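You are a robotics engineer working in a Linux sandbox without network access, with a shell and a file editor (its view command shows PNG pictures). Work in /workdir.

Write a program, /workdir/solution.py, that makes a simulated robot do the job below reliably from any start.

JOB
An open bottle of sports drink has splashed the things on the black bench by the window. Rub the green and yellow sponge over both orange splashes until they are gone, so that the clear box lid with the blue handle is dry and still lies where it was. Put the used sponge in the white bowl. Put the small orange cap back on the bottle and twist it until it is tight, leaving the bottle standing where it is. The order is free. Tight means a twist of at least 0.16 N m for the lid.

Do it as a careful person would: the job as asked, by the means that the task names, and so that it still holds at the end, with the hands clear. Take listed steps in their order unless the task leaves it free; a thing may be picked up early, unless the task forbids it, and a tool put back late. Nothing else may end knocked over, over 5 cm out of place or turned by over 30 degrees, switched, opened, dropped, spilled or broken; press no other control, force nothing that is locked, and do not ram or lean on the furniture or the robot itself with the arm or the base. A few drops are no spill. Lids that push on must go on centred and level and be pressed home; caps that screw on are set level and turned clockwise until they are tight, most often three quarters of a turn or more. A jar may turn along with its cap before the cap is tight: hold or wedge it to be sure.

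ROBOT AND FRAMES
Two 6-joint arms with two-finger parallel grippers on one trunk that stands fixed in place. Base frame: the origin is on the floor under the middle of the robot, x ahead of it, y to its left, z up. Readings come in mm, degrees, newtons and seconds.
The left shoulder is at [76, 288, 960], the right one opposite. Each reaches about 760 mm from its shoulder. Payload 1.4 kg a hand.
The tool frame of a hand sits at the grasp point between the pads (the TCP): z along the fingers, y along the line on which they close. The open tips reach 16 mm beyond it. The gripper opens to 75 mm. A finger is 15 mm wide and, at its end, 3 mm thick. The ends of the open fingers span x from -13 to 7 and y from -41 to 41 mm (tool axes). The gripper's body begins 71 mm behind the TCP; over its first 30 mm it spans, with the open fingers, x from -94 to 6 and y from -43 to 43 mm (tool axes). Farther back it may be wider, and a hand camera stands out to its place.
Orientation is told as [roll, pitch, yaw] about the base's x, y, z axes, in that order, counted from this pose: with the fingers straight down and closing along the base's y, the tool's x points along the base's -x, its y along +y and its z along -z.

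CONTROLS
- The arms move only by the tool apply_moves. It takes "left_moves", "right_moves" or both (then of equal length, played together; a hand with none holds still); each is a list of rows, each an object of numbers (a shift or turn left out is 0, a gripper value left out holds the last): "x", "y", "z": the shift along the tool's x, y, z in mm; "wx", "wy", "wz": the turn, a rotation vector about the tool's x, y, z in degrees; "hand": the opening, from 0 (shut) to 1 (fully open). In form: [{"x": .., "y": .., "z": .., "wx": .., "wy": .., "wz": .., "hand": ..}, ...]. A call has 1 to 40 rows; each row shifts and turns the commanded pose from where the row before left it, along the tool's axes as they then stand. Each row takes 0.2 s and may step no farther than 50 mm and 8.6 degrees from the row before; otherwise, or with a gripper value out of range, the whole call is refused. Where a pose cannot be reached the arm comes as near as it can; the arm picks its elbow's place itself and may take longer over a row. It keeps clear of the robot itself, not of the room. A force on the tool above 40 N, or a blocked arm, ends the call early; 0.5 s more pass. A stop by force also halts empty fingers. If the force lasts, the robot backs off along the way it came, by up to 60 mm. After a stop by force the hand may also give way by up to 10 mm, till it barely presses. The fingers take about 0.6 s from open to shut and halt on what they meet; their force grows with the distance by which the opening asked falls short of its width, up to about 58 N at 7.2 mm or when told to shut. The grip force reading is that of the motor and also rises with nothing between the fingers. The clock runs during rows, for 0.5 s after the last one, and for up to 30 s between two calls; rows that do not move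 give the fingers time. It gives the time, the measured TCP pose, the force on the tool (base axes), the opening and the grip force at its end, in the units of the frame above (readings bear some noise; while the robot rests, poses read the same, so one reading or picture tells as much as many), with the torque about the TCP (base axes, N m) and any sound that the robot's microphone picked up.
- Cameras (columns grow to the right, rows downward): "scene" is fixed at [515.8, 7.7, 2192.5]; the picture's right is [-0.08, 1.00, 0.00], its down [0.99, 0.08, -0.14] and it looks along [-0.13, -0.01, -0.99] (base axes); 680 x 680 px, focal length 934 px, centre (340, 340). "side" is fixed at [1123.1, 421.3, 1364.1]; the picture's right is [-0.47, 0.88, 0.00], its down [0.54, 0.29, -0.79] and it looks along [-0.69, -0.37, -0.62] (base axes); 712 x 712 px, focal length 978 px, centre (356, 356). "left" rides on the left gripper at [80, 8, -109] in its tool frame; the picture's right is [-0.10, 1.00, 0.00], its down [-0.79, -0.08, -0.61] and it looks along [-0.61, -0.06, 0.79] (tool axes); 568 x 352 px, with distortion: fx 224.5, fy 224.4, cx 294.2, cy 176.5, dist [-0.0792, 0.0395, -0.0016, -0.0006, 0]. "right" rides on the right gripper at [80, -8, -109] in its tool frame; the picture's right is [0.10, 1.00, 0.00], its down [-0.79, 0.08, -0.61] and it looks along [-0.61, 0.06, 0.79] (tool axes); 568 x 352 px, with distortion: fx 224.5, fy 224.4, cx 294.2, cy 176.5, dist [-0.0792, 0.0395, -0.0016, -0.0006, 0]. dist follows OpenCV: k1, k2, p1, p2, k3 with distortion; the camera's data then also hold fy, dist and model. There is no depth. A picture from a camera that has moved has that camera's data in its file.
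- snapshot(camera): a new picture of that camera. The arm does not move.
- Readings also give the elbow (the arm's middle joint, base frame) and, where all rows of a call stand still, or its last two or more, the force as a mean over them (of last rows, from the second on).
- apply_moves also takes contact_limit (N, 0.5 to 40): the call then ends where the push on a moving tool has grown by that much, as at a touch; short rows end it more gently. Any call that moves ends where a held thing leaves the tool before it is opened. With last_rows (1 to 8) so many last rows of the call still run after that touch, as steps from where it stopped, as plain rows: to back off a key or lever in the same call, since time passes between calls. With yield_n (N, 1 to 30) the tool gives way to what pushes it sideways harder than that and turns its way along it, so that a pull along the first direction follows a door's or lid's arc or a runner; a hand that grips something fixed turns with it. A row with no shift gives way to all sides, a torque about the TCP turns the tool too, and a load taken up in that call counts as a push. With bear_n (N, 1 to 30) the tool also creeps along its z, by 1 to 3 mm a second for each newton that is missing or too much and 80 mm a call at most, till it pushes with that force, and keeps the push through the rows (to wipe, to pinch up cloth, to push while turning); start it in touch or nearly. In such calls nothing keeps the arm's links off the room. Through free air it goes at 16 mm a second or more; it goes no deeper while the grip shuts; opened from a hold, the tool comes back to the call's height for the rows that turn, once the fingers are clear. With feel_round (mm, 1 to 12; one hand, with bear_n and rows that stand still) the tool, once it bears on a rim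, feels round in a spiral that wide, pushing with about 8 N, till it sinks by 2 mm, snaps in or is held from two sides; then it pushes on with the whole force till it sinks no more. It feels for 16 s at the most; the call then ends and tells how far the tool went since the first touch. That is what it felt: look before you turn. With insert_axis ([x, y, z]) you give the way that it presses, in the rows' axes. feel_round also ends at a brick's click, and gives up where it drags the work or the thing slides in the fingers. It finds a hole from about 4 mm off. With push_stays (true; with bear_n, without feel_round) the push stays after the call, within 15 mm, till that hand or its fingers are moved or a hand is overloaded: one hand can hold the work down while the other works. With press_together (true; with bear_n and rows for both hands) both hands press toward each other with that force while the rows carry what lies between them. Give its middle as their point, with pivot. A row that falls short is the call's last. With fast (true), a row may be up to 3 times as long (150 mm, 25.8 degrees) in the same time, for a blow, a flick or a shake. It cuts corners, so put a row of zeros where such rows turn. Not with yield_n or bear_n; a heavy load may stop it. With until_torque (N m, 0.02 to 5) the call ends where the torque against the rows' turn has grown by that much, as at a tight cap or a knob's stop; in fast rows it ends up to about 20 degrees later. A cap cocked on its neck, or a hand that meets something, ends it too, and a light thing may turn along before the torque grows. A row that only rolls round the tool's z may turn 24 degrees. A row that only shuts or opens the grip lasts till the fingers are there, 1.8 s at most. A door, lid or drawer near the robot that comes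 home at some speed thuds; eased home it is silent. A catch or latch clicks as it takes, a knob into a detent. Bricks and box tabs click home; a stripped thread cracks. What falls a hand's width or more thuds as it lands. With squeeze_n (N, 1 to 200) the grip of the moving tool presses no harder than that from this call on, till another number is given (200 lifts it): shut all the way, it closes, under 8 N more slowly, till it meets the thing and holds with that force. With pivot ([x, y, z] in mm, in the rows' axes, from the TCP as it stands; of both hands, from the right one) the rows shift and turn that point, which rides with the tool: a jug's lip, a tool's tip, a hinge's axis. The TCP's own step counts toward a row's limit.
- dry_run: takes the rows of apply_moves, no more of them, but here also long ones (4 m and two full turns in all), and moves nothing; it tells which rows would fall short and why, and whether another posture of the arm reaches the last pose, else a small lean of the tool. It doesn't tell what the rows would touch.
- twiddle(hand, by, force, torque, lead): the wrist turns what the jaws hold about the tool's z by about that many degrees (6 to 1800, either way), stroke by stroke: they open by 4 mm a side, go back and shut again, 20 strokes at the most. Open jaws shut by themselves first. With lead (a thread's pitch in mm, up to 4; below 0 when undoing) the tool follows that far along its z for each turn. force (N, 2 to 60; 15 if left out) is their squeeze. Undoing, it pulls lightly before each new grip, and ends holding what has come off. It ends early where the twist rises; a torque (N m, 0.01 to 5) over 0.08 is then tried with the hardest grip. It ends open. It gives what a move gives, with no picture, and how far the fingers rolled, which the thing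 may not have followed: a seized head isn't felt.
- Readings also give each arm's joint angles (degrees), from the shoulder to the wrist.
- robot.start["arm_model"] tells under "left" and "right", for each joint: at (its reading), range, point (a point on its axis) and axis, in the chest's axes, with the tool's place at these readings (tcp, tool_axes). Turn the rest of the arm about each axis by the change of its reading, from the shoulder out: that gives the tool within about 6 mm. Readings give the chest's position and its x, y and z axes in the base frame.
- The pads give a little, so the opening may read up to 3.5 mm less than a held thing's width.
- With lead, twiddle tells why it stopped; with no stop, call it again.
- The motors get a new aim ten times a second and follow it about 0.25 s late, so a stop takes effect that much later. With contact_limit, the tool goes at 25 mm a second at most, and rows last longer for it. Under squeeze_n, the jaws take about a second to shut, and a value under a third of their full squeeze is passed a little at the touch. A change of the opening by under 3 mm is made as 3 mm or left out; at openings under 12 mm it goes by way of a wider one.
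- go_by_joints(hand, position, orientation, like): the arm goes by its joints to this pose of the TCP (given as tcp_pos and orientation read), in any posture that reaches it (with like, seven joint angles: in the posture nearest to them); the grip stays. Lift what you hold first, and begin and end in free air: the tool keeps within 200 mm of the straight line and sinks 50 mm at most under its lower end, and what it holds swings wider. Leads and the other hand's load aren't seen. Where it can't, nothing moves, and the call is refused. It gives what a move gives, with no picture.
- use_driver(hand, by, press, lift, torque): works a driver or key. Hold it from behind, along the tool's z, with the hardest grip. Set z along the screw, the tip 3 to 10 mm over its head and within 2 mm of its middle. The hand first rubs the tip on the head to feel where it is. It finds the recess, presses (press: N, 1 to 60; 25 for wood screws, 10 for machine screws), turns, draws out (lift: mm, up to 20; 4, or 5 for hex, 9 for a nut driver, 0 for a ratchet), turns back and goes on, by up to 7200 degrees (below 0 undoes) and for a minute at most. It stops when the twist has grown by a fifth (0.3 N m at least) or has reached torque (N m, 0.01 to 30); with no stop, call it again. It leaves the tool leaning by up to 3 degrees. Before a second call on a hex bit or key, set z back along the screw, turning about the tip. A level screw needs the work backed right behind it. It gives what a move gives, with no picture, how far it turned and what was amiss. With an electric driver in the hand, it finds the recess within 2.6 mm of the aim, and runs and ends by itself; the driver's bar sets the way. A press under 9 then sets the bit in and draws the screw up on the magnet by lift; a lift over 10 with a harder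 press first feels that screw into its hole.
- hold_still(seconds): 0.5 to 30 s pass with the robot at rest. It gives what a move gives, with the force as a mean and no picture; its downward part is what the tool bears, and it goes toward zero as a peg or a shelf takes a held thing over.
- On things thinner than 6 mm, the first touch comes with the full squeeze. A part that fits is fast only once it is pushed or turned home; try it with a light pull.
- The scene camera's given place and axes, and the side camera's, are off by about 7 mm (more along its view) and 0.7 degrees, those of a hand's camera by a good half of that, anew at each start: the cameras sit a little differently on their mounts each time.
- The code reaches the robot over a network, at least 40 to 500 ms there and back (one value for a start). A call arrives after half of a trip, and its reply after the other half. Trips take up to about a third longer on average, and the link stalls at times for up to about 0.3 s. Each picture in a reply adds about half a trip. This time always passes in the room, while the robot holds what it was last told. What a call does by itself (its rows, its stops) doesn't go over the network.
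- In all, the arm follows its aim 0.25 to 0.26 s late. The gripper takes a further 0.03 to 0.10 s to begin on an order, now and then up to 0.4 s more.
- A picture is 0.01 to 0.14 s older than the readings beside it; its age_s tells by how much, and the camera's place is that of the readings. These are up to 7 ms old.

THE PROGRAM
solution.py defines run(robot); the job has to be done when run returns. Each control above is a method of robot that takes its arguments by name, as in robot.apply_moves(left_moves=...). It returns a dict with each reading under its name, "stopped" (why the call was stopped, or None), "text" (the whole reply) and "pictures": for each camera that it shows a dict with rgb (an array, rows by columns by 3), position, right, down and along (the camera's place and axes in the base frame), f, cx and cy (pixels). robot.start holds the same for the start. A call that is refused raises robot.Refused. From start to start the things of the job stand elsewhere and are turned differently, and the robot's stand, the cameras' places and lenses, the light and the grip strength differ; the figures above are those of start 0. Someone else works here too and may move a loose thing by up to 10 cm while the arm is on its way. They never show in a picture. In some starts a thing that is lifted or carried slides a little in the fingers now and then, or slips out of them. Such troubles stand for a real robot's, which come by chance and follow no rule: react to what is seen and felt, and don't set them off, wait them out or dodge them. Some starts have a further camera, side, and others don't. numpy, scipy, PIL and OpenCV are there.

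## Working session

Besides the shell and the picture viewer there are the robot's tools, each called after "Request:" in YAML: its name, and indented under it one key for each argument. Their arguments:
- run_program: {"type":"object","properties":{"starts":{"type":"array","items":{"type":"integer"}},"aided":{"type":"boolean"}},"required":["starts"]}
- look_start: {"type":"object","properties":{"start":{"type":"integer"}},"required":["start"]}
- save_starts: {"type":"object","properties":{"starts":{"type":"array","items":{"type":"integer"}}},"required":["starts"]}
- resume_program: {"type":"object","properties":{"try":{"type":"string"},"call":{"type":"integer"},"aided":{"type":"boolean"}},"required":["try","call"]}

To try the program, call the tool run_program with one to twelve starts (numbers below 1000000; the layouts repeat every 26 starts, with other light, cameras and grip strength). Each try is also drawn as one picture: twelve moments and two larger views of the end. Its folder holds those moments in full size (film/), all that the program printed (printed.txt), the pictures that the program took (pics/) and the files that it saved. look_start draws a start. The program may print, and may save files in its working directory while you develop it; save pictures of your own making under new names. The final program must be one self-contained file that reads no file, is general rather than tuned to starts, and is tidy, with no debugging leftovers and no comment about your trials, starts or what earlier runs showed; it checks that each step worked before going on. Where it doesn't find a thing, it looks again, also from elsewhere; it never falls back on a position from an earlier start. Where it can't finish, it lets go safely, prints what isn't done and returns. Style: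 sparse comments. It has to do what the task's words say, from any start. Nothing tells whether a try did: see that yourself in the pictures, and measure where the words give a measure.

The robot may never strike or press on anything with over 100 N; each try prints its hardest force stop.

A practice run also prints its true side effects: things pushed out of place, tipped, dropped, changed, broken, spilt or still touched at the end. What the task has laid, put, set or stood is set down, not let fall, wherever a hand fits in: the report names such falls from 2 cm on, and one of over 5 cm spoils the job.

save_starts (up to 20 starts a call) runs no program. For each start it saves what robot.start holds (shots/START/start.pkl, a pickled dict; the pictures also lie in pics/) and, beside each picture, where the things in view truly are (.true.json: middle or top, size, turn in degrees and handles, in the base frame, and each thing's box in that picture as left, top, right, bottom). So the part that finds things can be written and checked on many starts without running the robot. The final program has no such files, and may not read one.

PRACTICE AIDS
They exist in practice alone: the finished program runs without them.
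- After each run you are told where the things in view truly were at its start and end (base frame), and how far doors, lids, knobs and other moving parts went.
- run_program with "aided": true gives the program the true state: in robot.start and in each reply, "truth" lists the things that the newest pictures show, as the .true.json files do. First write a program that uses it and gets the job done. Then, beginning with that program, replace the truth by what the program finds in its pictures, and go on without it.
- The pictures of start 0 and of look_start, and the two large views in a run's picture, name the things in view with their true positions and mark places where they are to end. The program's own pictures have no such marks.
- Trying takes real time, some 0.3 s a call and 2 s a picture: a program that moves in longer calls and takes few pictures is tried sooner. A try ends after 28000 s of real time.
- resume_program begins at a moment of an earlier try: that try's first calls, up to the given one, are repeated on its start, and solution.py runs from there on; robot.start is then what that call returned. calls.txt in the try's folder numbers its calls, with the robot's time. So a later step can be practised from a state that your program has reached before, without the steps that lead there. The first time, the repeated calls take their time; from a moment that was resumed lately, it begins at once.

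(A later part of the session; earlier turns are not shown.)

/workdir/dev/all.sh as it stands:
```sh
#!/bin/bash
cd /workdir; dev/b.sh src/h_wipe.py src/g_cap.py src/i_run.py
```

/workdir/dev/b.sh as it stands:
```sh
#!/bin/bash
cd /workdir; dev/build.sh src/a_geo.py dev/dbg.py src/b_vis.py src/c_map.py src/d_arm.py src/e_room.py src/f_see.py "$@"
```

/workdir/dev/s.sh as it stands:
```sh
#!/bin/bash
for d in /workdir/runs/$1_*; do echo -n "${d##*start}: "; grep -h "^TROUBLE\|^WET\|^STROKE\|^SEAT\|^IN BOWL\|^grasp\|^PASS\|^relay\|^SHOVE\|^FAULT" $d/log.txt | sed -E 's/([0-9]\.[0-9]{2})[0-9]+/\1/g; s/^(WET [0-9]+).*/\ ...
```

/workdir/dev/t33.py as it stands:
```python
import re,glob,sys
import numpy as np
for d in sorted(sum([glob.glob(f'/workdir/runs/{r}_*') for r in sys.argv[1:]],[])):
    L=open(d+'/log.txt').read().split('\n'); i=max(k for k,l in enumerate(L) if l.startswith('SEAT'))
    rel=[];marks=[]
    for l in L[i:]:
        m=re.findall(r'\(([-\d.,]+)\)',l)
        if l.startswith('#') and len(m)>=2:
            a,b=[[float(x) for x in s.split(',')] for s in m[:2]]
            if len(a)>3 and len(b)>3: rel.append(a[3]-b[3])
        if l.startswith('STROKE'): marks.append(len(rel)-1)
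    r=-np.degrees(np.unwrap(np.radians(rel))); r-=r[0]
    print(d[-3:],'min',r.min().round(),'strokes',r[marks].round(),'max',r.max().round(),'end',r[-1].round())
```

Request:
run_program:
  starts: [1001,1042,1083,1124,1165,1206,1247,1288]

```text
start 1001: the program ran to its end; ended at 347 s after 239 calls; force stops 0; side effects: none; picture: runs/038_start1001/film.png
truly, at the start (base frame, mm): sponge middle [490.0, 57.0, 456.0]; plastic bowl middle [411.0, -113.0, 463.0], turned -169.0 degrees; orange sports drink bottle middle [395.0, -341.0, 546.0], turned -84.0 degrees; bench box right latch middle [297.0, 600.0, 559.0], turned to 148.0 degrees (shut 0.0, open 150.0); storage box middle [470.0, 600.0, 520.0], turned -180.0 degrees; bench box carry handle middle [483.0, 280.0, 458.0], turned to -0.0 degrees (shut 0.0, open 92.0); box lid middle [470.0, 280.0, 447.0], turned 90.0 degrees; bench box left latch middle [643.0, 600.0, 559.0], turned to 148.0 degrees (shut 0.0, open 150.0)
truly, at the end (base frame, mm): sponge middle [415.0, -111.0, 464.0]; plastic bowl middle [411.0, -113.0, 463.0], turned -169.0 degrees; orange sports drink bottle middle [391.0, -341.0, 546.0], turned -92.0 degrees; lid middle [391.0, -341.0, 650.0], turned -110.0 degrees; bench box right latch middle [297.0, 600.0, 559.0], turned to 148.0 degrees (shut 0.0, open 150.0); bench box carry handle middle [483.0, 280.0, 458.0], turned to -0.0 degrees (shut 0.0, open 92.0); box lid middle [470.0, 280.0, 447.0], turned 90.0 degrees
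truly, parts that move: bench box right latch turns from 0 (shut) to 150 (open) degrees: 148 at the start, 148 to 148 on the way, 148 at the end; bench box carry handle turns from 0 (shut) to 92 (open) degrees: -0 at the start, -0 to -0 on the way, -0 at the end; bench box left latch turns from 0 (shut) to 150 (open) degrees: 148 at the start, 148 to 148 on the way, 148 at the end
The cap is on, turned by 275 degrees and twisted with 0.25 N m.

start 1042: the program ran to its end; ended at 474 s after 296 calls; force stops 0; side effects: none; picture: runs/038_start1042/film.png
truly, at the start (base frame, mm): sponge middle [447.0, 146.0, 456.0]; plastic bowl middle [441.0, -18.0, 463.0], turned 92.0 degrees; orange sports drink bottle middle [397.0, -209.0, 546.0], turned 55.0 degrees; lid middle [530.0, -150.0, 447.0], turned 90.0 degrees; bench box carry handle middle [483.0, 380.0, 458.0], turned to -0.0 degrees (shut 0.0, open 92.0); box lid middle [470.0, 380.0, 447.0], turned 90.0 degrees
truly, at the end (base frame, mm): sponge middle [444.0, -18.0, 464.0]; plastic bowl middle [442.0, -19.0, 463.0], turned 92.0 degrees; orange sports drink bottle middle [393.0, -213.0, 546.0], turned 43.0 degrees; lid middle [393.0, -213.0, 650.0], turned -56.0 degrees; bench box carry handle middle [483.0, 380.0, 458.0], turned to -0.0 degrees (shut 0.0, open 92.0); box lid middle [470.0, 380.0, 447.0], turned 90.0 degrees
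truly, parts that move: bench box carry handle turns from 0 (shut) to 92 (open) degrees: -0 at the start, -0 to -0 on the way, -0 at the end; bench box left latch turns from 0 (shut) to 150 (open) degrees: 148 at the start, 148 to 148 on the way, 148 at the end
Interrupted: the lid is not where it was.
Interrupted: the lid is not where it was.
Interrupted: the lid is not where it was.
The cap is on, turned by 279 degrees and twisted with 0.25 N m.

start 1083: the program ran to its end; ended at 353 s after 241 calls; force stops 0; side effects: none; picture: runs/038_start1083/film.png
truly, at the start (base frame, mm): sponge middle [491.0, 99.0, 456.0]; plastic bowl middle [388.0, -64.0, 463.0], turned -87.0 degrees; orange sports drink bottle middle [358.0, -225.0, 546.0], turned -31.0 degrees; lid middle [480.0, -200.0, 447.0], turned 90.0 degrees
truly, at the end (base frame, mm): sponge middle [389.0, -63.0, 463.0]; plastic bowl middle [388.0, -64.0, 463.0], turned -87.0 degrees; orange sports drink bottle middle [352.0, -228.0, 546.0], turned -41.0 degrees; lid middle [352.0, -228.0, 650.0], turned -61.0 degrees; bench box carry handle middle [433.0, 330.0, 458.0], turned to -0.0 degrees (shut 0.0, open 92.0); box lid middle [420.0, 330.0, 447.0], turned 90.0 degrees; bench box right latch middle [247.0, 650.0, 559.0], turned to 148.0 degrees (shut 0.0, open 150.0)
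truly, parts that move: bench box carry handle turns from 0 (shut) to 92 (open) degrees: -0 at the start, -0 to -0 on the way, -0 at the end; bench box right latch turns from 0 (shut) to 150 (open) degrees: 148 at the start, 148 to 148 on the way, 148 at the end; bench box left latch turns from 0 (shut) to 150 (open) degrees: 148 at the start, 148 to 148 on the way, 148 at the end
The cap is on, turned by 285 degrees and twisted with 0.23 N m.

start 1124: the program ran to its end; ended at 440 s after 260 calls; force stops 0; side effects: none; picture: runs/038_start1124/film.png
truly, at the start (base frame, mm): sponge middle [553.0, 101.0, 456.0]; plastic bowl middle [513.0, -65.0, 463.0], turned -170.0 degrees; orange sports drink bottle middle [375.0, -280.0, 546.0], turned 39.0 degrees; lid middle [530.0, -200.0, 447.0], turned 90.0 degrees
truly, at the end (base frame, mm): sponge middle [513.0, -69.0, 464.0]; plastic bowl middle [513.0, -65.0, 463.0], turned -170.0 degrees; orange sports drink bottle middle [371.0, -281.0, 546.0], turned 31.0 degrees; lid middle [371.0, -281.0, 650.0], turned -92.0 degrees; bench box carry handle middle [483.0, 330.0, 458.0], turned to -0.0 degrees (shut 0.0, open 92.0); box lid middle [470.0, 330.0, 447.0], turned 90.0 degrees
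truly, parts that move: bench box carry handle turns from 0 (shut) to 92 (open) degrees: -0 at the start, -0 to -0 on the way, -0 at the end; bench box left latch turns from 0 (shut) to 150 (open) degrees: 148 at the start, 148 to 148 on the way, 148 at the end; bench box right latch turns from 0 (shut) to 150 (open) degrees: 148 at the start, 148 to 148 on the way, 148 at the end
Interrupted: the sponge is not where it was.
The cap is on, turned by 277 degrees and twisted with 0.24 N m.

start 1165: the program ran to its end; ended at 445 s after 274 calls; force stops 0; side effects: none; picture: runs/038_start1165/film.png
truly, at the start (base frame, mm): sponge middle [548.0, 141.0, 456.0]; plastic bowl middle [470.0, -10.0, 463.0], turned 90.0 degrees; orange sports drink bottle middle [386.0, -240.0, 546.0], turned -110.0 degrees; lid middle [530.0, -150.0, 447.0], turned 90.0 degrees
truly, at the end (base frame, mm): sponge middle [472.0, -10.0, 464.0]; plastic bowl middle [470.0, -10.0, 463.0], turned 90.0 degrees; orange sports drink bottle middle [383.0, -240.0, 546.0], turned -120.0 degrees; lid middle [383.0, -240.0, 650.0], turned -159.0 degrees; bench box carry handle middle [483.0, 380.0, 458.0], turned to -0.0 degrees (shut 0.0, open 92.0); box lid middle [470.0, 380.0, 447.0], turned 90.0 degrees
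truly, parts that move: bench box carry handle turns from 0 (shut) to 92 (open) degrees: -0 at the start, -0 to -0 on the way, -0 at the end; bench box left latch turns from 0 (shut) to 150 (open) degrees: 148 at the start, 148 to 148 on the way, 148 at the end; bench box right latch turns from 0 (shut) to 150 (open) degrees: 148 at the start, 148 to 148 on the way, 148 at the end
The cap is on, turned by 282 degrees and twisted with 0.30 N m.

start 1206: the program ran to its end; ended at 436 s after 288 calls; force stops 0; side effects: none; picture: runs/038_start1206/film.png
truly, at the start (base frame, mm): sponge middle [427.0, 144.0, 456.0]; plastic bowl middle [470.0, -10.0, 463.0], turned 90.0 degrees; orange sports drink bottle middle [408.0, -163.0, 546.0], turned -115.0 degrees; bench box carry handle middle [483.0, 380.0, 458.0], turned to -0.0 degrees (shut 0.0, open 92.0); box lid middle [470.0, 380.0, 447.0], turned 90.0 degrees
truly, at the end (base frame, mm): sponge middle [470.0, -10.0, 463.0]; plastic bowl middle [470.0, -10.0, 463.0], turned 90.0 degrees; orange sports drink bottle middle [404.0, -164.0, 546.0], turned -120.0 degrees; lid middle [404.0, -164.0, 650.0], turned -142.0 degrees; bench box carry handle middle [483.0, 380.0, 458.0], turned to -0.0 degrees (shut 0.0, open 92.0); box lid middle [470.0, 380.0, 447.0], turned 90.0 degrees
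truly, parts that move: bench box carry handle turns from 0 (shut) to 92 (open) degrees: -0 at the start, -0 to -0 on the way, -0 at the end; bench box left latch turns from 0 (shut) to 150 (open) degrees: 148 at the start, 148 to 148 on the way, 148 at the end
Interrupted: the cap has turned in the fingers.
The cap is on, turned by 276 degrees and twisted with 0.28 N m.

start 1247: the program ran to its end; ended at 339 s after 228 calls; force stops 0; side effects: none; picture: runs/038_start1247/film.png
truly, at the start (base frame, mm): sponge middle [342.0, 92.0, 456.0]; plastic bowl middle [437.0, -69.0, 463.0], turned -103.0 degrees; orange sports drink bottle middle [376.0, -247.0, 546.0], turned 35.0 degrees; lid middle [480.0, -200.0, 447.0], turned 90.0 degrees; bench box carry handle middle [433.0, 330.0, 458.0], turned to -0.0 degrees (shut 0.0, open 92.0); box lid middle [420.0, 330.0, 447.0], turned 90.0 degrees
truly, at the end (base frame, mm): sponge middle [439.0, -67.0, 464.0]; plastic bowl middle [437.0, -69.0, 463.0], turned -103.0 degrees; orange sports drink bottle middle [374.0, -248.0, 546.0], turned 26.0 degrees; lid middle [374.0, -248.0, 650.0], turned -43.0 degrees; bench box carry handle middle [433.0, 330.0, 458.0], turned to -0.0 degrees (shut 0.0, open 92.0); box lid middle [420.0, 330.0, 447.0], turned 90.0 degrees
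truly, parts that move: bench box carry handle turns from 0 (shut) to 92 (open) degrees: -0 at the start, -0 to -0 on the way, -0 at the end; bench box right latch turns from 0 (shut) to 150 (open) degrees: 148 at the start, 148 to 148 on the way, 148 at the end; bench box left latch turns from 0 (shut) to 150 (open) degrees: 148 at the start, 148 to 148 on the way, 148 at the end
The cap is on, turned by 280 degrees and twisted with 0.23 N m.

start 1288: the program ran to its end; ended at 406 s after 263 calls; force stops 0; side effects: none; picture: runs/038_start1288/film.png
truly, at the start (base frame, mm): sponge middle [563.0, 111.0, 456.0]; plastic bowl middle [448.0, -39.0, 463.0], turned 174.0 degrees; orange sports drink bottle middle [439.0, -245.0, 546.0], turned 167.0 degrees; bench box right latch middle [297.0, 650.0, 559.0], turned to 148.0 degrees (shut 0.0, open 150.0); storage box middle [470.0, 650.0, 520.0], turned 180.0 degrees; bench box left latch middle [643.0, 650.0, 559.0], turned to 148.0 degrees (shut 0.0, open 150.0); bench box carry handle middle [483.0, 330.0, 458.0], turned to -0.0 degrees (shut 0.0, open 92.0)
truly, at the end (base frame, mm): sponge middle [448.0, -39.0, 463.0]; plastic bowl middle [448.0, -39.0, 463.0], turned 174.0 degrees; orange sports drink bottle middle [431.0, -247.0, 546.0], turned 145.0 degrees; lid middle [431.0, -247.0, 650.0], turned -93.0 degrees; bench box carry handle middle [483.0, 330.0, 458.0], turned to -0.0 degrees (shut 0.0, open 92.0); box lid middle [470.0, 330.0, 447.0], turned 90.0 degrees; bench box right latch middle [297.0, 650.0, 559.0], turned to 148.0 degrees (shut 0.0, open 150.0)
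truly, parts that move: bench box right latch turns from 0 (shut) to 150 (open) degrees: 148 at the start, 148 to 148 on the way, 148 at the end; bench box left latch turns from 0 (shut) to 150 (open) degrees: 148 at the start, 148 to 148 on the way, 148 at the end; bench box carry handle turns from 0 (shut) to 92 (open) degrees: -0 at the start, -0 to -0 on the way, -0 at the end
The cap is on, turned by 285 degrees and twisted with 0.22 N m.
```

View /workdir/runs/038_start1042/film.png

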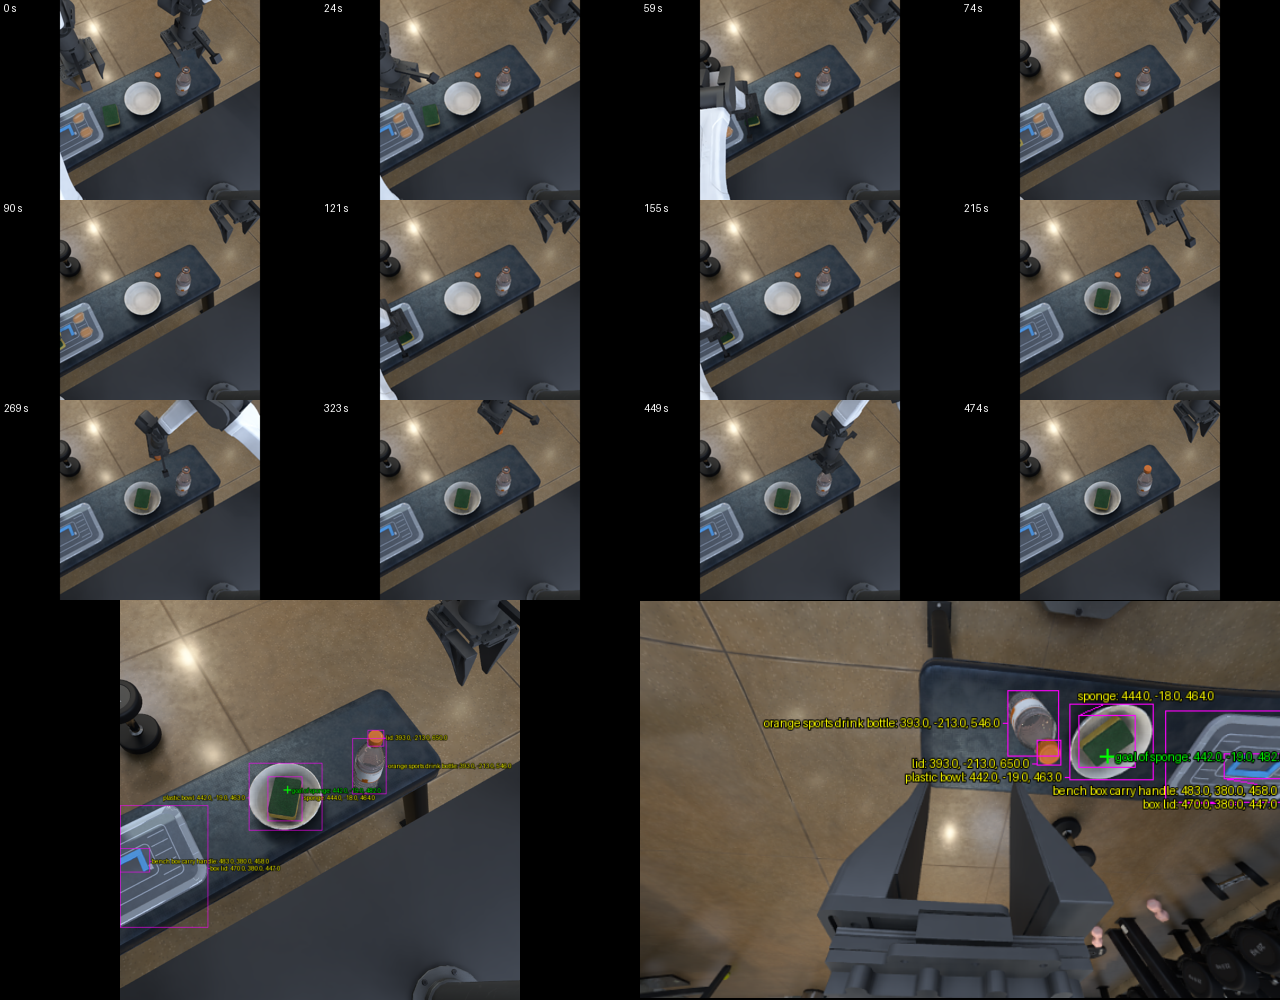

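```bash
cd /workdir; ls runs/038_start1042 runs/038_start1042/film; ls runs/038_start1042/pics | grep png | tr '\n' ' '; cat dev/pic.py; cat runs/038_start1042/printed.txt
```

```text
runs/038_start1042:
calls.txt
film
film.png
pics
printed.txt
solution.py

runs/038_start1042/film:
00_0s.png
01_24s.png
02_59s.png
03_74s.png
04_90s.png
05_121s.png
06_155s.png
07_215s.png
08_269s.png
09_323s.png
10_449s.png
11_474s.png
000_left.png 000_right.png 000_scene.png 000_side.png 005_left.png 007_left.png 011_left.png 014_left.png 017_left.png 019_left.png 020_left.png 021_scene.png 023_left.png 024_scene.png 028_left.png 030_left.png 038_left.png 048_left.png 049_scene.png 054_left.png 055_scene.png 059_left.png 060_scene.png 065_left.png 066_scene.png 070_left.png 071_scene.png 076_left.png 077_scene.png 081_left.png 082_scene.png 084_left.png 097_left.png 108_left.png 120_left.png 133_left.png 134_scene.png 138_left.png 150_left.png 156_right.png 158_right.png 161_right.png 163_right.png 166_right.png 168_right.png 169_right.png 170_scene.png 173_right.png 175_right.png 182_right.png 185_right.png 191_right.png 199_right.png 200_scene.png 204_right.png 206_right.png 213_right.png 219_right.png 225_right.png 227_right.png 229_right.png 231_right.png 236_right.png 239_right.png 247_right.png 283_right.png 285_right.png 313_right.png 316_right.png 330_right.png # usage: pic.py rundir cols scale  callnumber...   (snapshots by Spy call number; run may be given as run:call)
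import sys,pickle,cv2,numpy as np
def recs(d):
    f=open(f'/workdir/runs/{d}/rec.pkl','rb'); out=[]
    while True:
        try: out.append(pickle.load(f))
        except EOFError: return out
d,cols,sc=sys.argv[1],int(sys.argv[2]),float(sys.argv[3]); R={}; ims=[]
for a in sys.argv[4:]:
    if ':' in a: d,a=a.split(':')
    if d not in R: R[d]=recs(d)
    n=int(a)
    while not R[d][n][2]['pictures']: n+=1 if int(a)>=0 else -1
    c,p=list(R[d][n][2]['pictures'].items())[0]; im=cv2.imdecode(p['png'],1)[...,::-1]
    if c=='scene':
        C=np.array([470,30,440.])-p['position']; u=[C@p[k]/(C@p['along'])*p['f']+p[o] for k,o in(('right','cx'),('down','cy'))]
        im=cv2.warpAffine(np.ascontiguousarray(im),np.array([[1.15,0,284-1.15*u[0]],[0,1.15,176-1.15*u[1]]]),(568,352),flags=cv2.INTER_CUBIC)
    im=cv2.resize(np.ascontiguousarray(im),(int(568*sc),int(352*sc)),interpolation=cv2.INTER_AREA if sc<1 else cv2.INTER_CUBIC)
    cv2.putText(im,f'{d[4:]} #{n}',(3,14),0,.5,(0,255,255),1); ims.append(im)
while len(ims)%cols: ims.append(ims[0]*0)
cv2.imwrite('/workdir/dev/m0.png',np.vstack([np.hstack(ims[i:i+cols]) for i in range(0,len(ims),cols)]))
Interrupted: the lid is not where it was.
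Interrupted: the lid is not where it was.
Interrupted: the lid is not where it was.
The cap is on, turned by 279 degrees and twisted with 0.25 N m.
```

```bash
cd /workdir; cat > dev/mo.py <<'E'
import sys,cv2,numpy as np
d,cols,sc=sys.argv[1],int(sys.argv[2]),float(sys.argv[3]); ims=[]
import glob
for a in sys.argv[4:]:
    if ':' in a: d,a=a.split(':')
    f=glob.glob(f'/workdir/runs/{d}/pics/{int(a):03d}_*.png')[0]; im=cv2.imread(f)
    W,H=int(568*sc),int(352*sc); k=min(W/im.shape[1],H/im.shape[0]); im=cv2.resize(im,None,fx=k,fy=k,interpolation=cv2.INTER_AREA if k<1 else cv2.INTER_CUBIC)[:H,:W]
    o=np.zeros((H,W,3),np.uint8); o[:im.shape[0],:im.shape[1]]=im; cv2.putText(o,f'{d[4:]} {a}',(3,14),0,.5,(0,255,255),1); ims.append(o)
while len(ims)%cols: ims.append(ims[0]*0)
cv2.imwrite('/workdir/dev/m0.png',np.vstack([np.hstack(ims[i:i+cols]) for i in range(0,len(ims),cols)]))
E
python dev/mo.py 038_start1042 2 1 48 49 59 81 54 133
```

```text
(no output)
```

View /workdir/dev/m0.png

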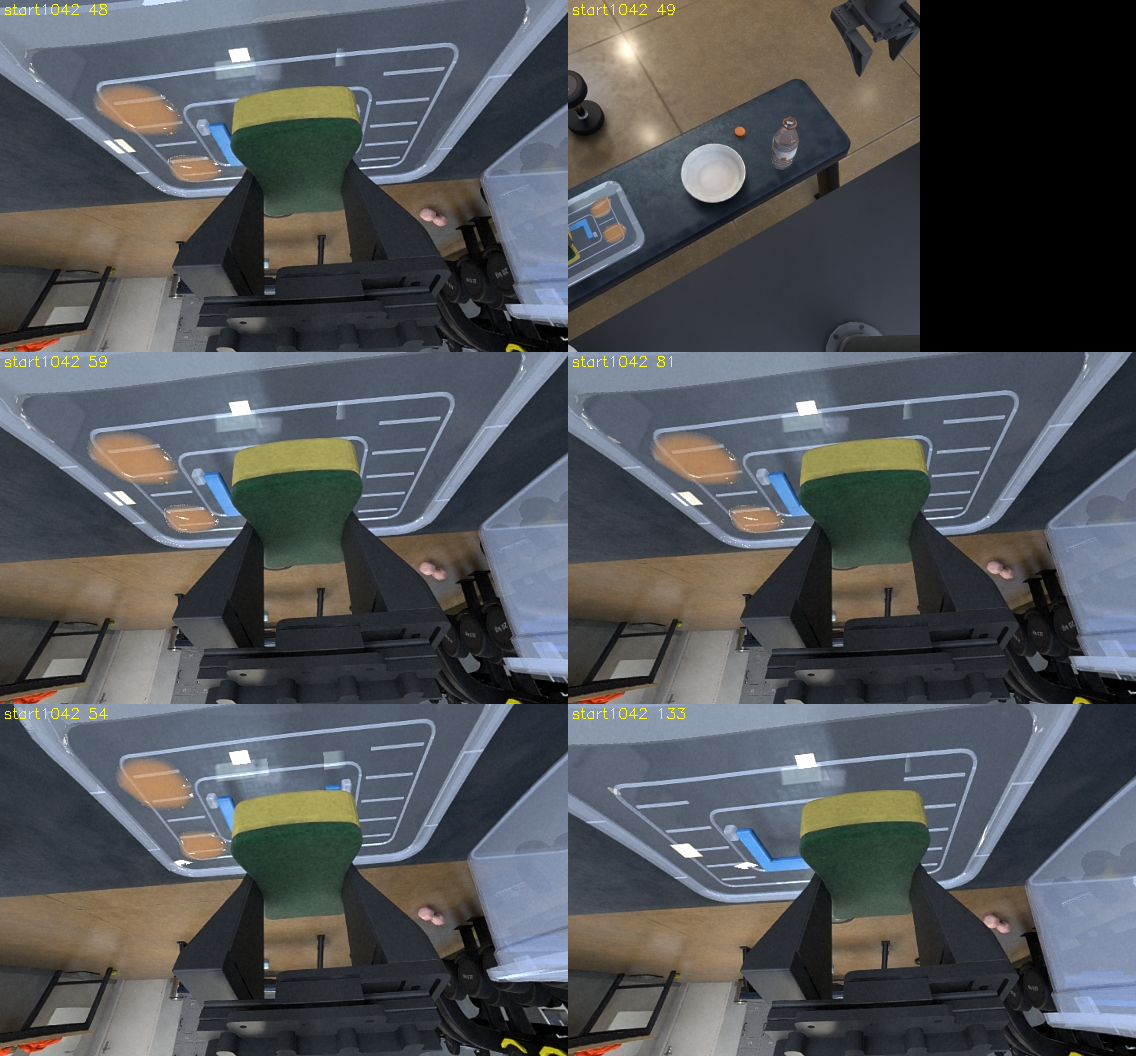

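```bash
cd /workdir; for s in 1124 1206; do ls runs/038_start$s/pics | grep png | tr '\n' ' ' | sed 's/.png//g'; echo; grep -n "hold_still" runs/038_start$s/calls.txt; done; grep snapshot runs/038_start1206/calls.txt | awk '{printf "%s ",$1}'
```

```text
000_left 000_right 000_scene 000_side 005_left 007_left 011_left 014_left 017_left 019_left 020_left 022_scene 024_left 025_scene 029_left 031_left 039_left 045_left 046_scene 051_left 054_left 061_left 072_left 073_scene 075_left 087_left 101_left 114_left 128_left 129_scene 133_left 144_left 150_right 152_right 155_right 158_right 160_right 162_right 163_right 165_scene 168_right 170_right 178_right 182_right 188_right 190_right 192_right 195_right 199_right 202_right 214_right 252_right 254_right 282_right 284_right 298_right 
32:32 57.2 s hold_still
000_left 000_right 000_scene 000_side 005_left 007_left 011_left 013_left 016_left 018_left 019_left 020_scene 022_left 023_scene 027_left 029_left 036_left 049_left 050_scene 052_left 063_left 076_left 087_left 103_left 104_scene 108_left 119_left 125_right 127_right 130_right 133_right 135_right 138_right 139_right 140_scene 143_right 145_right 151_right 155_right 161_right 163_right 166_right 168_right 172_right 175_right 180_right 181_scene 185_right 193_right 194_scene 198_right 200_right 207_right 211_right 217_right 219_right 221_right 223_right 228_right 231_right 239_right 276_right 278_right 306_right 309_right 322_right 
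150:150 243.5 s hold_still
4 6 9 11 13 15 16 17 19 20 23 25 31 41 42 44 53 63 72 85 86 90 99 104 106 109 111 113 115 116 117 120 122 127 131 136 138 140 142 146 149 153 154 158 165 166 170 172 178 182 187 189 191 193 197 200 208 242 244 271 273 286 
```

```bash
cd /workdir; python dev/mo.py 038_start1124 3 0.8 29 31 39 038_start1206:151 155 161 163 166 168 172 175 180
```

```text
(no output)
```

View /workdir/dev/m0.png

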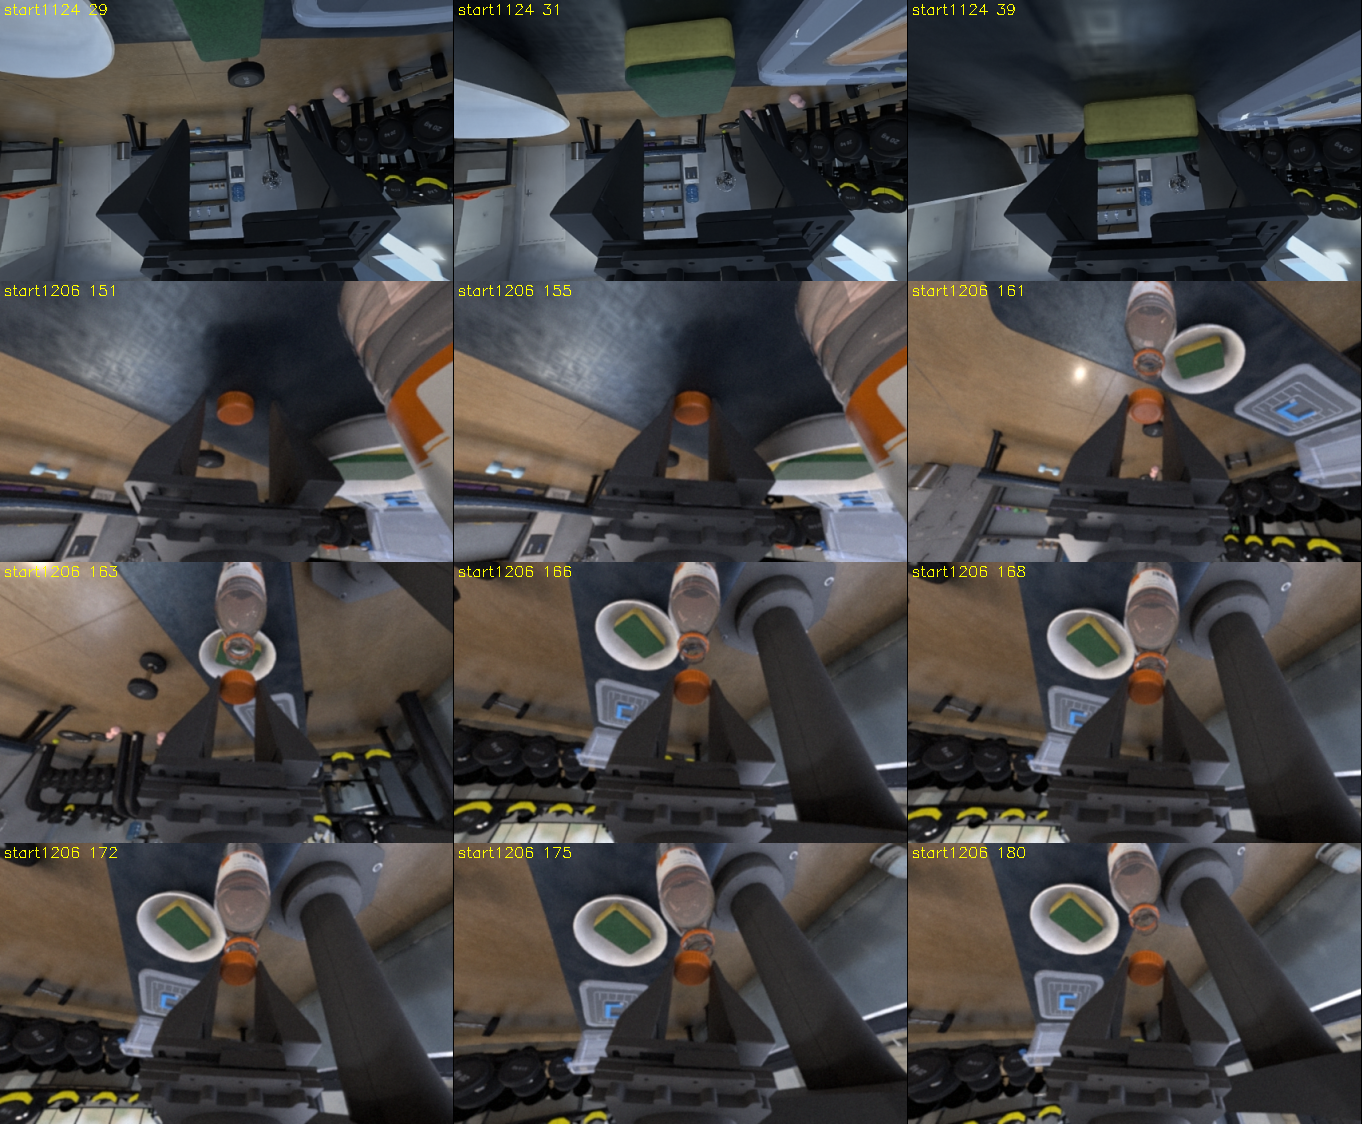

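```bash
cd /workdir; for d in runs/03[2-7]_*; do grep -h "^grasp left\|  pick" $d/log.txt | grep -A1 "^grasp left" | tr '\n' ' ' | sed -E 's/grasp left \[ *[-0-9.]+ +([0-9]+)[^p]*pick ([0-9.]+) \[[^]]*\]/\1 \2\n/g' | grep -E "^ ?[0-9]+ [0-9.]+$"; done | sort -n | awk '{a[$1]=a[$1]" "$2} END{for(k in a) print k":"a[k]}' | sort -n; grep -h "   sight" runs/03[3-7]_*/log.txt | awk '{print $2,$3}' | sort -n | head -40 | tr '\n' ';'; dev/all.sh
```

```text
15: 0.73 0.79 0.81 0.82 0.83 0.87 0.89 0.92 0.92 0.94 0.95 0.97
20: 0.21 0.21 0.26 0.26 0.28 0.31 0.33 0.82 0.89 0.92 0.92 0.92 0.97
25: 0.97 0.16 0.65 0.73 0.88 0.94 0.94 0.94 0.97 1.0 1.0 1.0 1.0
30: 0.86 0.94 0.94 1.0 1.0 1.0
35: 0.43 0.46 0.94
40: 0.5 0.55 0.58 0.74 0.79
45: 0.61 0.79 0.91
0.32 -6.6;0.5 -8.4;0.54 -5.1;0.54 -5.2;0.56 -6.6;0.56 -9.8;0.56 4.7;0.58 -3.4;0.6 -9.6;0.6 4.5;0.6 4.7;0.6 4.9;0.62 -1.3;0.62 -4.0;0.62 -6.2;0.62 5.0;0.62 5.0;0.62 5.1;0.62 5.2;0.65 -3.4;0.65 -5.7;0.65 -6.4;0.67 -3.8;0.67 -3.9;0.67 -4.5;0.69 -3.0;0.69 -3.4;0.69 -3.5;0.69 -4.1;0.69 -4.4;0.71 -1.2;0.71 -3.1;0.71 0.3;0.72 -3.6;0.73 -3.0;0.73 -3.0;0.75 -0.2;0.75 -3.2;0.75 3.5;0.76 -4.3;1561 solution.py
```

Request:
run_program:
  starts: [1042,1124,1206,1329,1370,1411,1452,1493]
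  aided: true

```text
start 1042: the program ran to its end; ended at 491 s after 297 calls; force stops 0; side effects: none; picture: runs/039_start1042/film.png
truly, at the start (base frame, mm): sponge middle [447.0, 146.0, 456.0]; plastic bowl middle [441.0, -18.0, 463.0], turned 92.0 degrees; orange sports drink bottle middle [397.0, -209.0, 546.0], turned 55.0 degrees; lid middle [530.0, -150.0, 447.0], turned 90.0 degrees; bench box carry handle middle [483.0, 380.0, 458.0], turned to -0.0 degrees (shut 0.0, open 92.0); box lid middle [470.0, 380.0, 447.0], turned 90.0 degrees
truly, at the end (base frame, mm): sponge middle [442.0, -18.0, 463.0]; plastic bowl middle [441.0, -18.0, 463.0], turned 92.0 degrees; orange sports drink bottle middle [389.0, -215.0, 546.0], turned 27.0 degrees; lid middle [389.0, -215.0, 650.0], turned 96.0 degrees; bench box carry handle middle [483.0, 380.0, 458.0], turned to -0.0 degrees (shut 0.0, open 92.0); box lid middle [470.0, 380.0, 447.0], turned 90.0 degrees
truly, parts that move: bench box carry handle turns from 0 (shut) to 92 (open) degrees: -0 at the start, -0 to -0 on the way, -0 at the end; bench box left latch turns from 0 (shut) to 150 (open) degrees: 148 at the start, 148 to 148 on the way, 148 at the end
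Interrupted: the lid is not where it was.
The cap is on, turned by 297 degrees and twisted with 0.27 N m.

start 1124: the program ran to its end; ended at 417 s after 245 calls; force stops 0; side effects: none; picture: runs/039_start1124/film.png
truly, at the start (base frame, mm): sponge middle [553.0, 101.0, 456.0]; plastic bowl middle [513.0, -65.0, 463.0], turned -170.0 degrees; orange sports drink bottle middle [375.0, -280.0, 546.0], turned 39.0 degrees; lid middle [530.0, -200.0, 447.0], turned 90.0 degrees
truly, at the end (base frame, mm): sponge middle [514.0, -67.0, 464.0]; plastic bowl middle [513.0, -66.0, 463.0], turned -170.0 degrees; orange sports drink bottle middle [369.0, -279.0, 546.0], turned 20.0 degrees; lid middle [369.0, -279.0, 650.0], turned -109.0 degrees; bench box carry handle middle [483.0, 330.0, 458.0], turned to -0.0 degrees (shut 0.0, open 92.0); box lid middle [470.0, 330.0, 447.0], turned 90.0 degrees
truly, parts that move: bench box carry handle turns from 0 (shut) to 92 (open) degrees: -0 at the start, -0 to -0 on the way, -0 at the end; bench box left latch turns from 0 (shut) to 150 (open) degrees: 148 at the start, 148 to 148 on the way, 148 at the end; bench box right latch turns from 0 (shut) to 150 (open) degrees: 148 at the start, 148 to 148 on the way, 148 at the end
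The cap is on, turned by 288 degrees and twisted with 0.27 N m.

start 1206: the program ran to its end; ended at 367 s after 245 calls; force stops 0; side effects: none; picture: runs/039_start1206/film.png
truly, at the start (base frame, mm): sponge middle [427.0, 144.0, 456.0]; plastic bowl middle [470.0, -10.0, 463.0], turned 90.0 degrees; orange sports drink bottle middle [408.0, -163.0, 546.0], turned -115.0 degrees; bench box carry handle middle [483.0, 380.0, 458.0], turned to -0.0 degrees (shut 0.0, open 92.0); box lid middle [470.0, 380.0, 447.0], turned 90.0 degrees
truly, at the end (base frame, mm): sponge middle [471.0, -11.0, 464.0]; plastic bowl middle [470.0, -10.0, 463.0], turned 90.0 degrees; orange sports drink bottle middle [403.0, -163.0, 546.0], turned -124.0 degrees; lid middle [403.0, -163.0, 650.0], turned -121.0 degrees; bench box carry handle middle [483.0, 380.0, 458.0], turned to -0.0 degrees (shut 0.0, open 92.0); box lid middle [470.0, 380.0, 447.0], turned 90.0 degrees
truly, parts that move: bench box carry handle turns from 0 (shut) to 92 (open) degrees: -0 at the start, -0 to -0 on the way, -0 at the end; bench box left latch turns from 0 (shut) to 150 (open) degrees: 148 at the start, 148 to 148 on the way, 148 at the end
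The cap is on, turned by 278 degrees and twisted with 0.23 N m.

start 1329: the program ran to its end; ended at 507 s after 293 calls; force stops 0; side effects: none; picture: runs/039_start1329/film.png
truly, at the start (base frame, mm): sponge middle [448.0, 71.0, 456.0]; plastic bowl middle [451.0, -83.0, 463.0], turned 1.0 degrees; orange sports drink bottle middle [503.0, -317.0, 546.0], turned -159.0 degrees; bench box right latch middle [347.0, 650.0, 559.0], turned to 148.0 degrees (shut 0.0, open 150.0); lid middle [580.0, -200.0, 447.0], turned 90.0 degrees; storage box middle [520.0, 650.0, 520.0], turned 180.0 degrees
truly, at the end (base frame, mm): sponge middle [445.0, -73.0, 464.0]; plastic bowl middle [446.0, -78.0, 463.0], turned 2.0 degrees; orange sports drink bottle middle [498.0, -318.0, 546.0], turned -166.0 degrees; lid middle [498.0, -318.0, 650.0], turned -119.0 degrees; bench box right latch middle [347.0, 650.0, 559.0], turned to 148.0 degrees (shut 0.0, open 150.0); bench box carry handle middle [533.0, 330.0, 458.0], turned to -0.0 degrees (shut 0.0, open 92.0); box lid middle [520.0, 330.0, 447.0], turned 90.0 degrees
truly, parts that move: bench box right latch turns from 0 (shut) to 150 (open) degrees: 148 at the start, 148 to 148 on the way, 148 at the end; bench box carry handle turns from 0 (shut) to 92 (open) degrees: -0 at the start, -0 to -0 on the way, -0 at the end; bench box left latch turns from 0 (shut) to 150 (open) degrees: 148 at the start, 148 to 148 on the way, 148 at the end
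The cap is on, turned by 283 degrees and twisted with 0.27 N m.

start 1370: the program ran to its end; ended at 362 s after 246 calls; force stops 0; side effects: none; picture: runs/039_start1370/film.png
truly, at the start (base frame, mm): sponge middle [392.0, 75.0, 456.0]; plastic bowl middle [537.0, -63.0, 463.0], turned 87.0 degrees; orange sports drink bottle middle [450.0, -250.0, 546.0], turned 146.0 degrees; lid middle [530.0, -200.0, 447.0], turned 90.0 degrees
truly, at the end (base frame, mm): sponge middle [542.0, -58.0, 465.0]; plastic bowl middle [537.0, -63.0, 463.0], turned 88.0 degrees; orange sports drink bottle middle [444.0, -251.0, 546.0], turned 143.0 degrees; lid middle [444.0, -251.0, 650.0], turned -49.0 degrees; bench box carry handle middle [483.0, 330.0, 458.0], turned to -0.0 degrees (shut 0.0, open 92.0); box lid middle [470.0, 330.0, 447.0], turned 90.0 degrees
truly, parts that move: bench box carry handle turns from 0 (shut) to 92 (open) degrees: -0 at the start, -0 to -0 on the way, -0 at the end; bench box left latch turns from 0 (shut) to 150 (open) degrees: 148 at the start, 148 to 148 on the way, 148 at the end; bench box right latch turns from 0 (shut) to 150 (open) degrees: 148 at the start, 148 to 148 on the way, 148 at the end
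The cap is on, turned by 273 degrees and twisted with 0.23 N m.

start 1411: the program ran to its end; ended at 357 s after 239 calls; force stops 0; side effects: none; picture: runs/039_start1411/film.png
truly, at the start (base frame, mm): sponge middle [384.0, 141.0, 456.0]; plastic bowl middle [420.0, -10.0, 463.0], turned 90.0 degrees; orange sports drink bottle middle [365.0, -169.0, 546.0], turned -76.0 degrees; lid middle [480.0, -150.0, 447.0], turned 90.0 degrees; bench box carry handle middle [433.0, 380.0, 458.0], turned to -0.0 degrees (shut 0.0, open 92.0); box lid middle [420.0, 380.0, 447.0], turned 90.0 degrees; window bench middle [422.0, 237.0, 220.0], turned 90.0 degrees
truly, at the end (base frame, mm): sponge middle [420.0, -9.0, 463.0]; plastic bowl middle [420.0, -10.0, 463.0], turned 90.0 degrees; orange sports drink bottle middle [360.0, -170.0, 546.0], turned -79.0 degrees; lid middle [360.0, -170.0, 650.0], turned -30.0 degrees; bench box carry handle middle [433.0, 380.0, 458.0], turned to -0.0 degrees (shut 0.0, open 92.0); box lid middle [420.0, 380.0, 447.0], turned 90.0 degrees
truly, parts that move: bench box carry handle turns from 0 (shut) to 92 (open) degrees: -0 at the start, -0 to -0 on the way, -0 at the end; bench box left latch turns from 0 (shut) to 150 (open) degrees: 148 at the start, 148 to 148 on the way, 148 at the end
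The cap is on, turned by 270 degrees and twisted with 0.24 N m.

start 1452: the program ran to its end; ended at 373 s after 240 calls; force stops 0; side effects: none; picture: runs/039_start1452/film.png
truly, at the start (base frame, mm): sponge middle [440.0, 142.0, 456.0]; plastic bowl middle [458.0, -6.0, 463.0], turned -89.0 degrees; orange sports drink bottle middle [438.0, -221.0, 546.0], turned -110.0 degrees; lid middle [530.0, -150.0, 447.0], turned 90.0 degrees
truly, at the end (base frame, mm): sponge middle [454.0, -2.0, 464.0]; plastic bowl middle [456.0, -4.0, 463.0], turned -89.0 degrees; orange sports drink bottle middle [433.0, -221.0, 546.0], turned -113.0 degrees; lid middle [433.0, -221.0, 650.0], turned -63.0 degrees; bench box carry handle middle [483.0, 380.0, 458.0], turned to -0.0 degrees (shut 0.0, open 92.0); box lid middle [470.0, 380.0, 447.0], turned 90.0 degrees
truly, parts that move: bench box carry handle turns from 0 (shut) to 92 (open) degrees: -0 at the start, -0 to -0 on the way, -0 at the end; bench box left latch turns from 0 (shut) to 150 (open) degrees: 148 at the start, 148 to 148 on the way, 148 at the end
The cap is on, turned by 270 degrees and twisted with 0.23 N m.

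start 1493: the program ran to its end; ended at 378 s after 241 calls; force stops 0; side effects: none; picture: runs/039_start1493/film.png
truly, at the start (base frame, mm): sponge middle [510.0, 99.0, 456.0]; plastic bowl middle [478.0, -50.0, 463.0], turned 176.0 degrees; orange sports drink bottle middle [381.0, -296.0, 546.0], turned -94.0 degrees; lid middle [530.0, -200.0, 447.0], turned 90.0 degrees
truly, at the end (base frame, mm): sponge middle [479.0, -49.0, 463.0]; plastic bowl middle [478.0, -50.0, 463.0], turned 176.0 degrees; orange sports drink bottle middle [376.0, -296.0, 546.0], turned -102.0 degrees; lid middle [376.0, -296.0, 650.0], turned -100.0 degrees; bench box carry handle middle [483.0, 330.0, 458.0], turned to -0.0 degrees (shut 0.0, open 92.0); box lid middle [470.0, 330.0, 447.0], turned 90.0 degrees
truly, parts that move: bench box carry handle turns from 0 (shut) to 92 (open) degrees: -0 at the start, -0 to -0 on the way, -0 at the end; bench box left latch turns from 0 (shut) to 150 (open) degrees: 148 at the start, 148 to 148 on the way, 148 at the end; bench box right latch turns from 0 (shut) to 150 (open) degrees: 148 at the start, 148 to 148 on the way, 148 at the end
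The cap is on, turned by 274 degrees and twisted with 0.24 N m.
```

```bash
cd /workdir; dev/s.sh 039; python dev/t33.py 039; grep -B8 "^TROUBLE" runs/039_start1042/log.txt | cut -c1-200; grep "  pick\|   sight" runs/039_start1124/log.txt runs/039_start1206/log.txt | cut -d: -f2; for d in runs/03[2-7]_*; do grep -H "  pick 0.[0-3]" $d/log.txt; done
```

```text
1042: WET 905;g left [345. 20. 0. 0.] 19 17;TROUBLE the lid is not where it was;WET 1204;WET 0;B 0.25 0.0;g 46.3 60 30;relay 53.02 [ 506.47 -179.09];g 52.85 50 15;s;s;st 160 0.0;st 264 0.0;st 284 0.2;st 297 0.27;

1124: WET 900;g left [ 8. 45. 0. 0.] 7 7;WET 1426;WET 0;B 0.14 -0.01;g 35.07 0 20;s;s;st 168 0.0;st 270 0.0;st 288 0.27;

1206: WET 872;g left [339. 20. 0. 0.] 20 17;WET 1191;WET 0;B 0.23 -0.01;g 50.19 40 20;s;s;st 160 0.0;st 266 0.0;st 278 0.23;

1329: WET 856;g left [45. 30. 0. 0.] 21 7;WET 1223;WET 0;B 0.17 -0.02;g 42.3 10 40;relay 54.0 [ 431.93 -232.13];g 54.6 20 15;s;s;s;s;st 167 0.0;st 270 0.0;st 283 0.27;

1370: WET 989;g left [287. 45. -12. 0.] 20 17;WET 1316;WET 0;B 0.1 -0.04;g 32.94 -40 20;s;s;st 165 0.0;st 261 0.0;st 273 0.23;

1411: WET 563;g left [27. 15. 0. 0.] 20 18;WET 1154;WET 0;B 0.25 -0.0;g 54.2 -40 15;s;s;st 168 0.0;st 257 0.0;st 270 0.24;

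1452: WET 976;g left [ 8. 15. 0. 0.] 20 16;WET 1258;WET 0;B 0.24 -0.0;g 50.66 -20 20;s;s;st 164 0.0;st 258 0.0;st 270 0.23;

1493: WET 934;g left [-1. 30. 0. 0.] 14 13;WET 1515;WET 0;B 0.19 -0.01;g 55.0 0 15;s;s;st 164 0.0;st 261 0.0;st 274 0.24;

042 min 0.0 strokes [158. 262. 270. 270.] max 270.0 end 270.0
124 min 0.0 strokes [166. 263. 270.] max 271.0 end 270.0
206 min 0.0 strokes [159. 262. 269.] max 269.0 end 269.0
329 min 0.0 strokes [165. 263. 270.] max 270.0 end 270.0
370 min 0.0 strokes [164. 259. 270.] max 270.0 end 270.0
411 min 0.0 strokes [166. 254. 266.] max 267.0 end 266.0
452 min 0.0 strokes [164. 257. 268.] max 268.0 end 268.0
493 min 0.0 strokes [165. 261. 268.] max 268.0 end 268.0
#38  l 2  t66 [435 402 511.5] [-0.6 -20.1 -0.8] F [-1.7 -2.4 2.1] M [-0.01 -0.03 0.02] op 50.5 4.5  (445,398,500) (441,-18,463,92,0) 
#39 snap left
#40 snap scene
    pred lid 0.57 23 26 [-0.3  0.4  0.3  2.2  4.4  0.2]
    cand lid 0.39 0.1 [410. 321.] False
    pred lid 0.57 27 47 [ 0.7  2.  -0.2  2.9  1.1 -4.2]
    cand lid 0.6 0.28 [437. 354.] False
    cand lid 0.53 0.28 [347. -18.] False
TROUBLE the lid is not where it was
  pick 0.44 [ 0.7  0.2  0.8  1.5 -1.5 -3.1]
  pick 0.9 [ 0.  -0.   0.   4.5  0.5 -5.6]
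   sight 0.92 -3.1 25 [0.2 0.1 0.1] [0.8 0.5]
   sight 0.92 -2.8 22 [-0.1  0.4 -0.3] [-0.2 -0. ]
   sight 0.72 -2.9 23 [ 0.2 -0.  -0.1] [-0.6  0.8]
   sight 0.68 -3.2 18 [-0.2  0.1 -0.2] [-2.1 -1.4]
  pick 0.97 [-0.9  0.5 -0.8 -3.8  0.5 -0.4]
  pick 0.88 [ 0.  -0.  -0.   0.5 -0.9 -2.2]
   sight 0.62 -4.7 26 [0.1 0.2 0.2] [1.1 0.1]
   sight 0.62 -3.8 21 [ 0.9 -2.1  1.9] [ 0.6 -0.7]
   sight 1.0 -1.4 23 [-0.3  0.   0.2] [-1.5  1.8]
   sight 0.92 -0.3 18 [-0.   0.5 -0.3] [-3.  -0.5]
runs/034_start141/log.txt:  pick 0.21 [ 0.  -0.  -0.  -0.4 -1.4 -3.5]
runs/034_start141/log.txt:  pick 0.21 [ 0.  -0.  -0.   1.8 -2.5 -7. ]
runs/034_start141/log.txt:  pick 0.26 [ 0.  -0.  -0.   3.4 -2.2 -8. ]
runs/034_start141/log.txt:  pick 0.28 [ 0.  -0.  -0.   3.8 -0.6 -8. ]
runs/034_start141/log.txt:  pick 0.26 [ 0.  -0.  -0.   4.4 -0.3 -7.9]
runs/034_start141/log.txt:  pick 0.33 [ 0.  -0.  -0.   4.7  0.4 -8. ]
runs/034_start141/log.txt:  pick 0.31 [ 0.  -0.  -0.   4.7  0.2 -7.5]
runs/036_start275/log.txt:  pick 0.16 [-0.7  2.6  2.9  1.3 -5.5  7.8]
```

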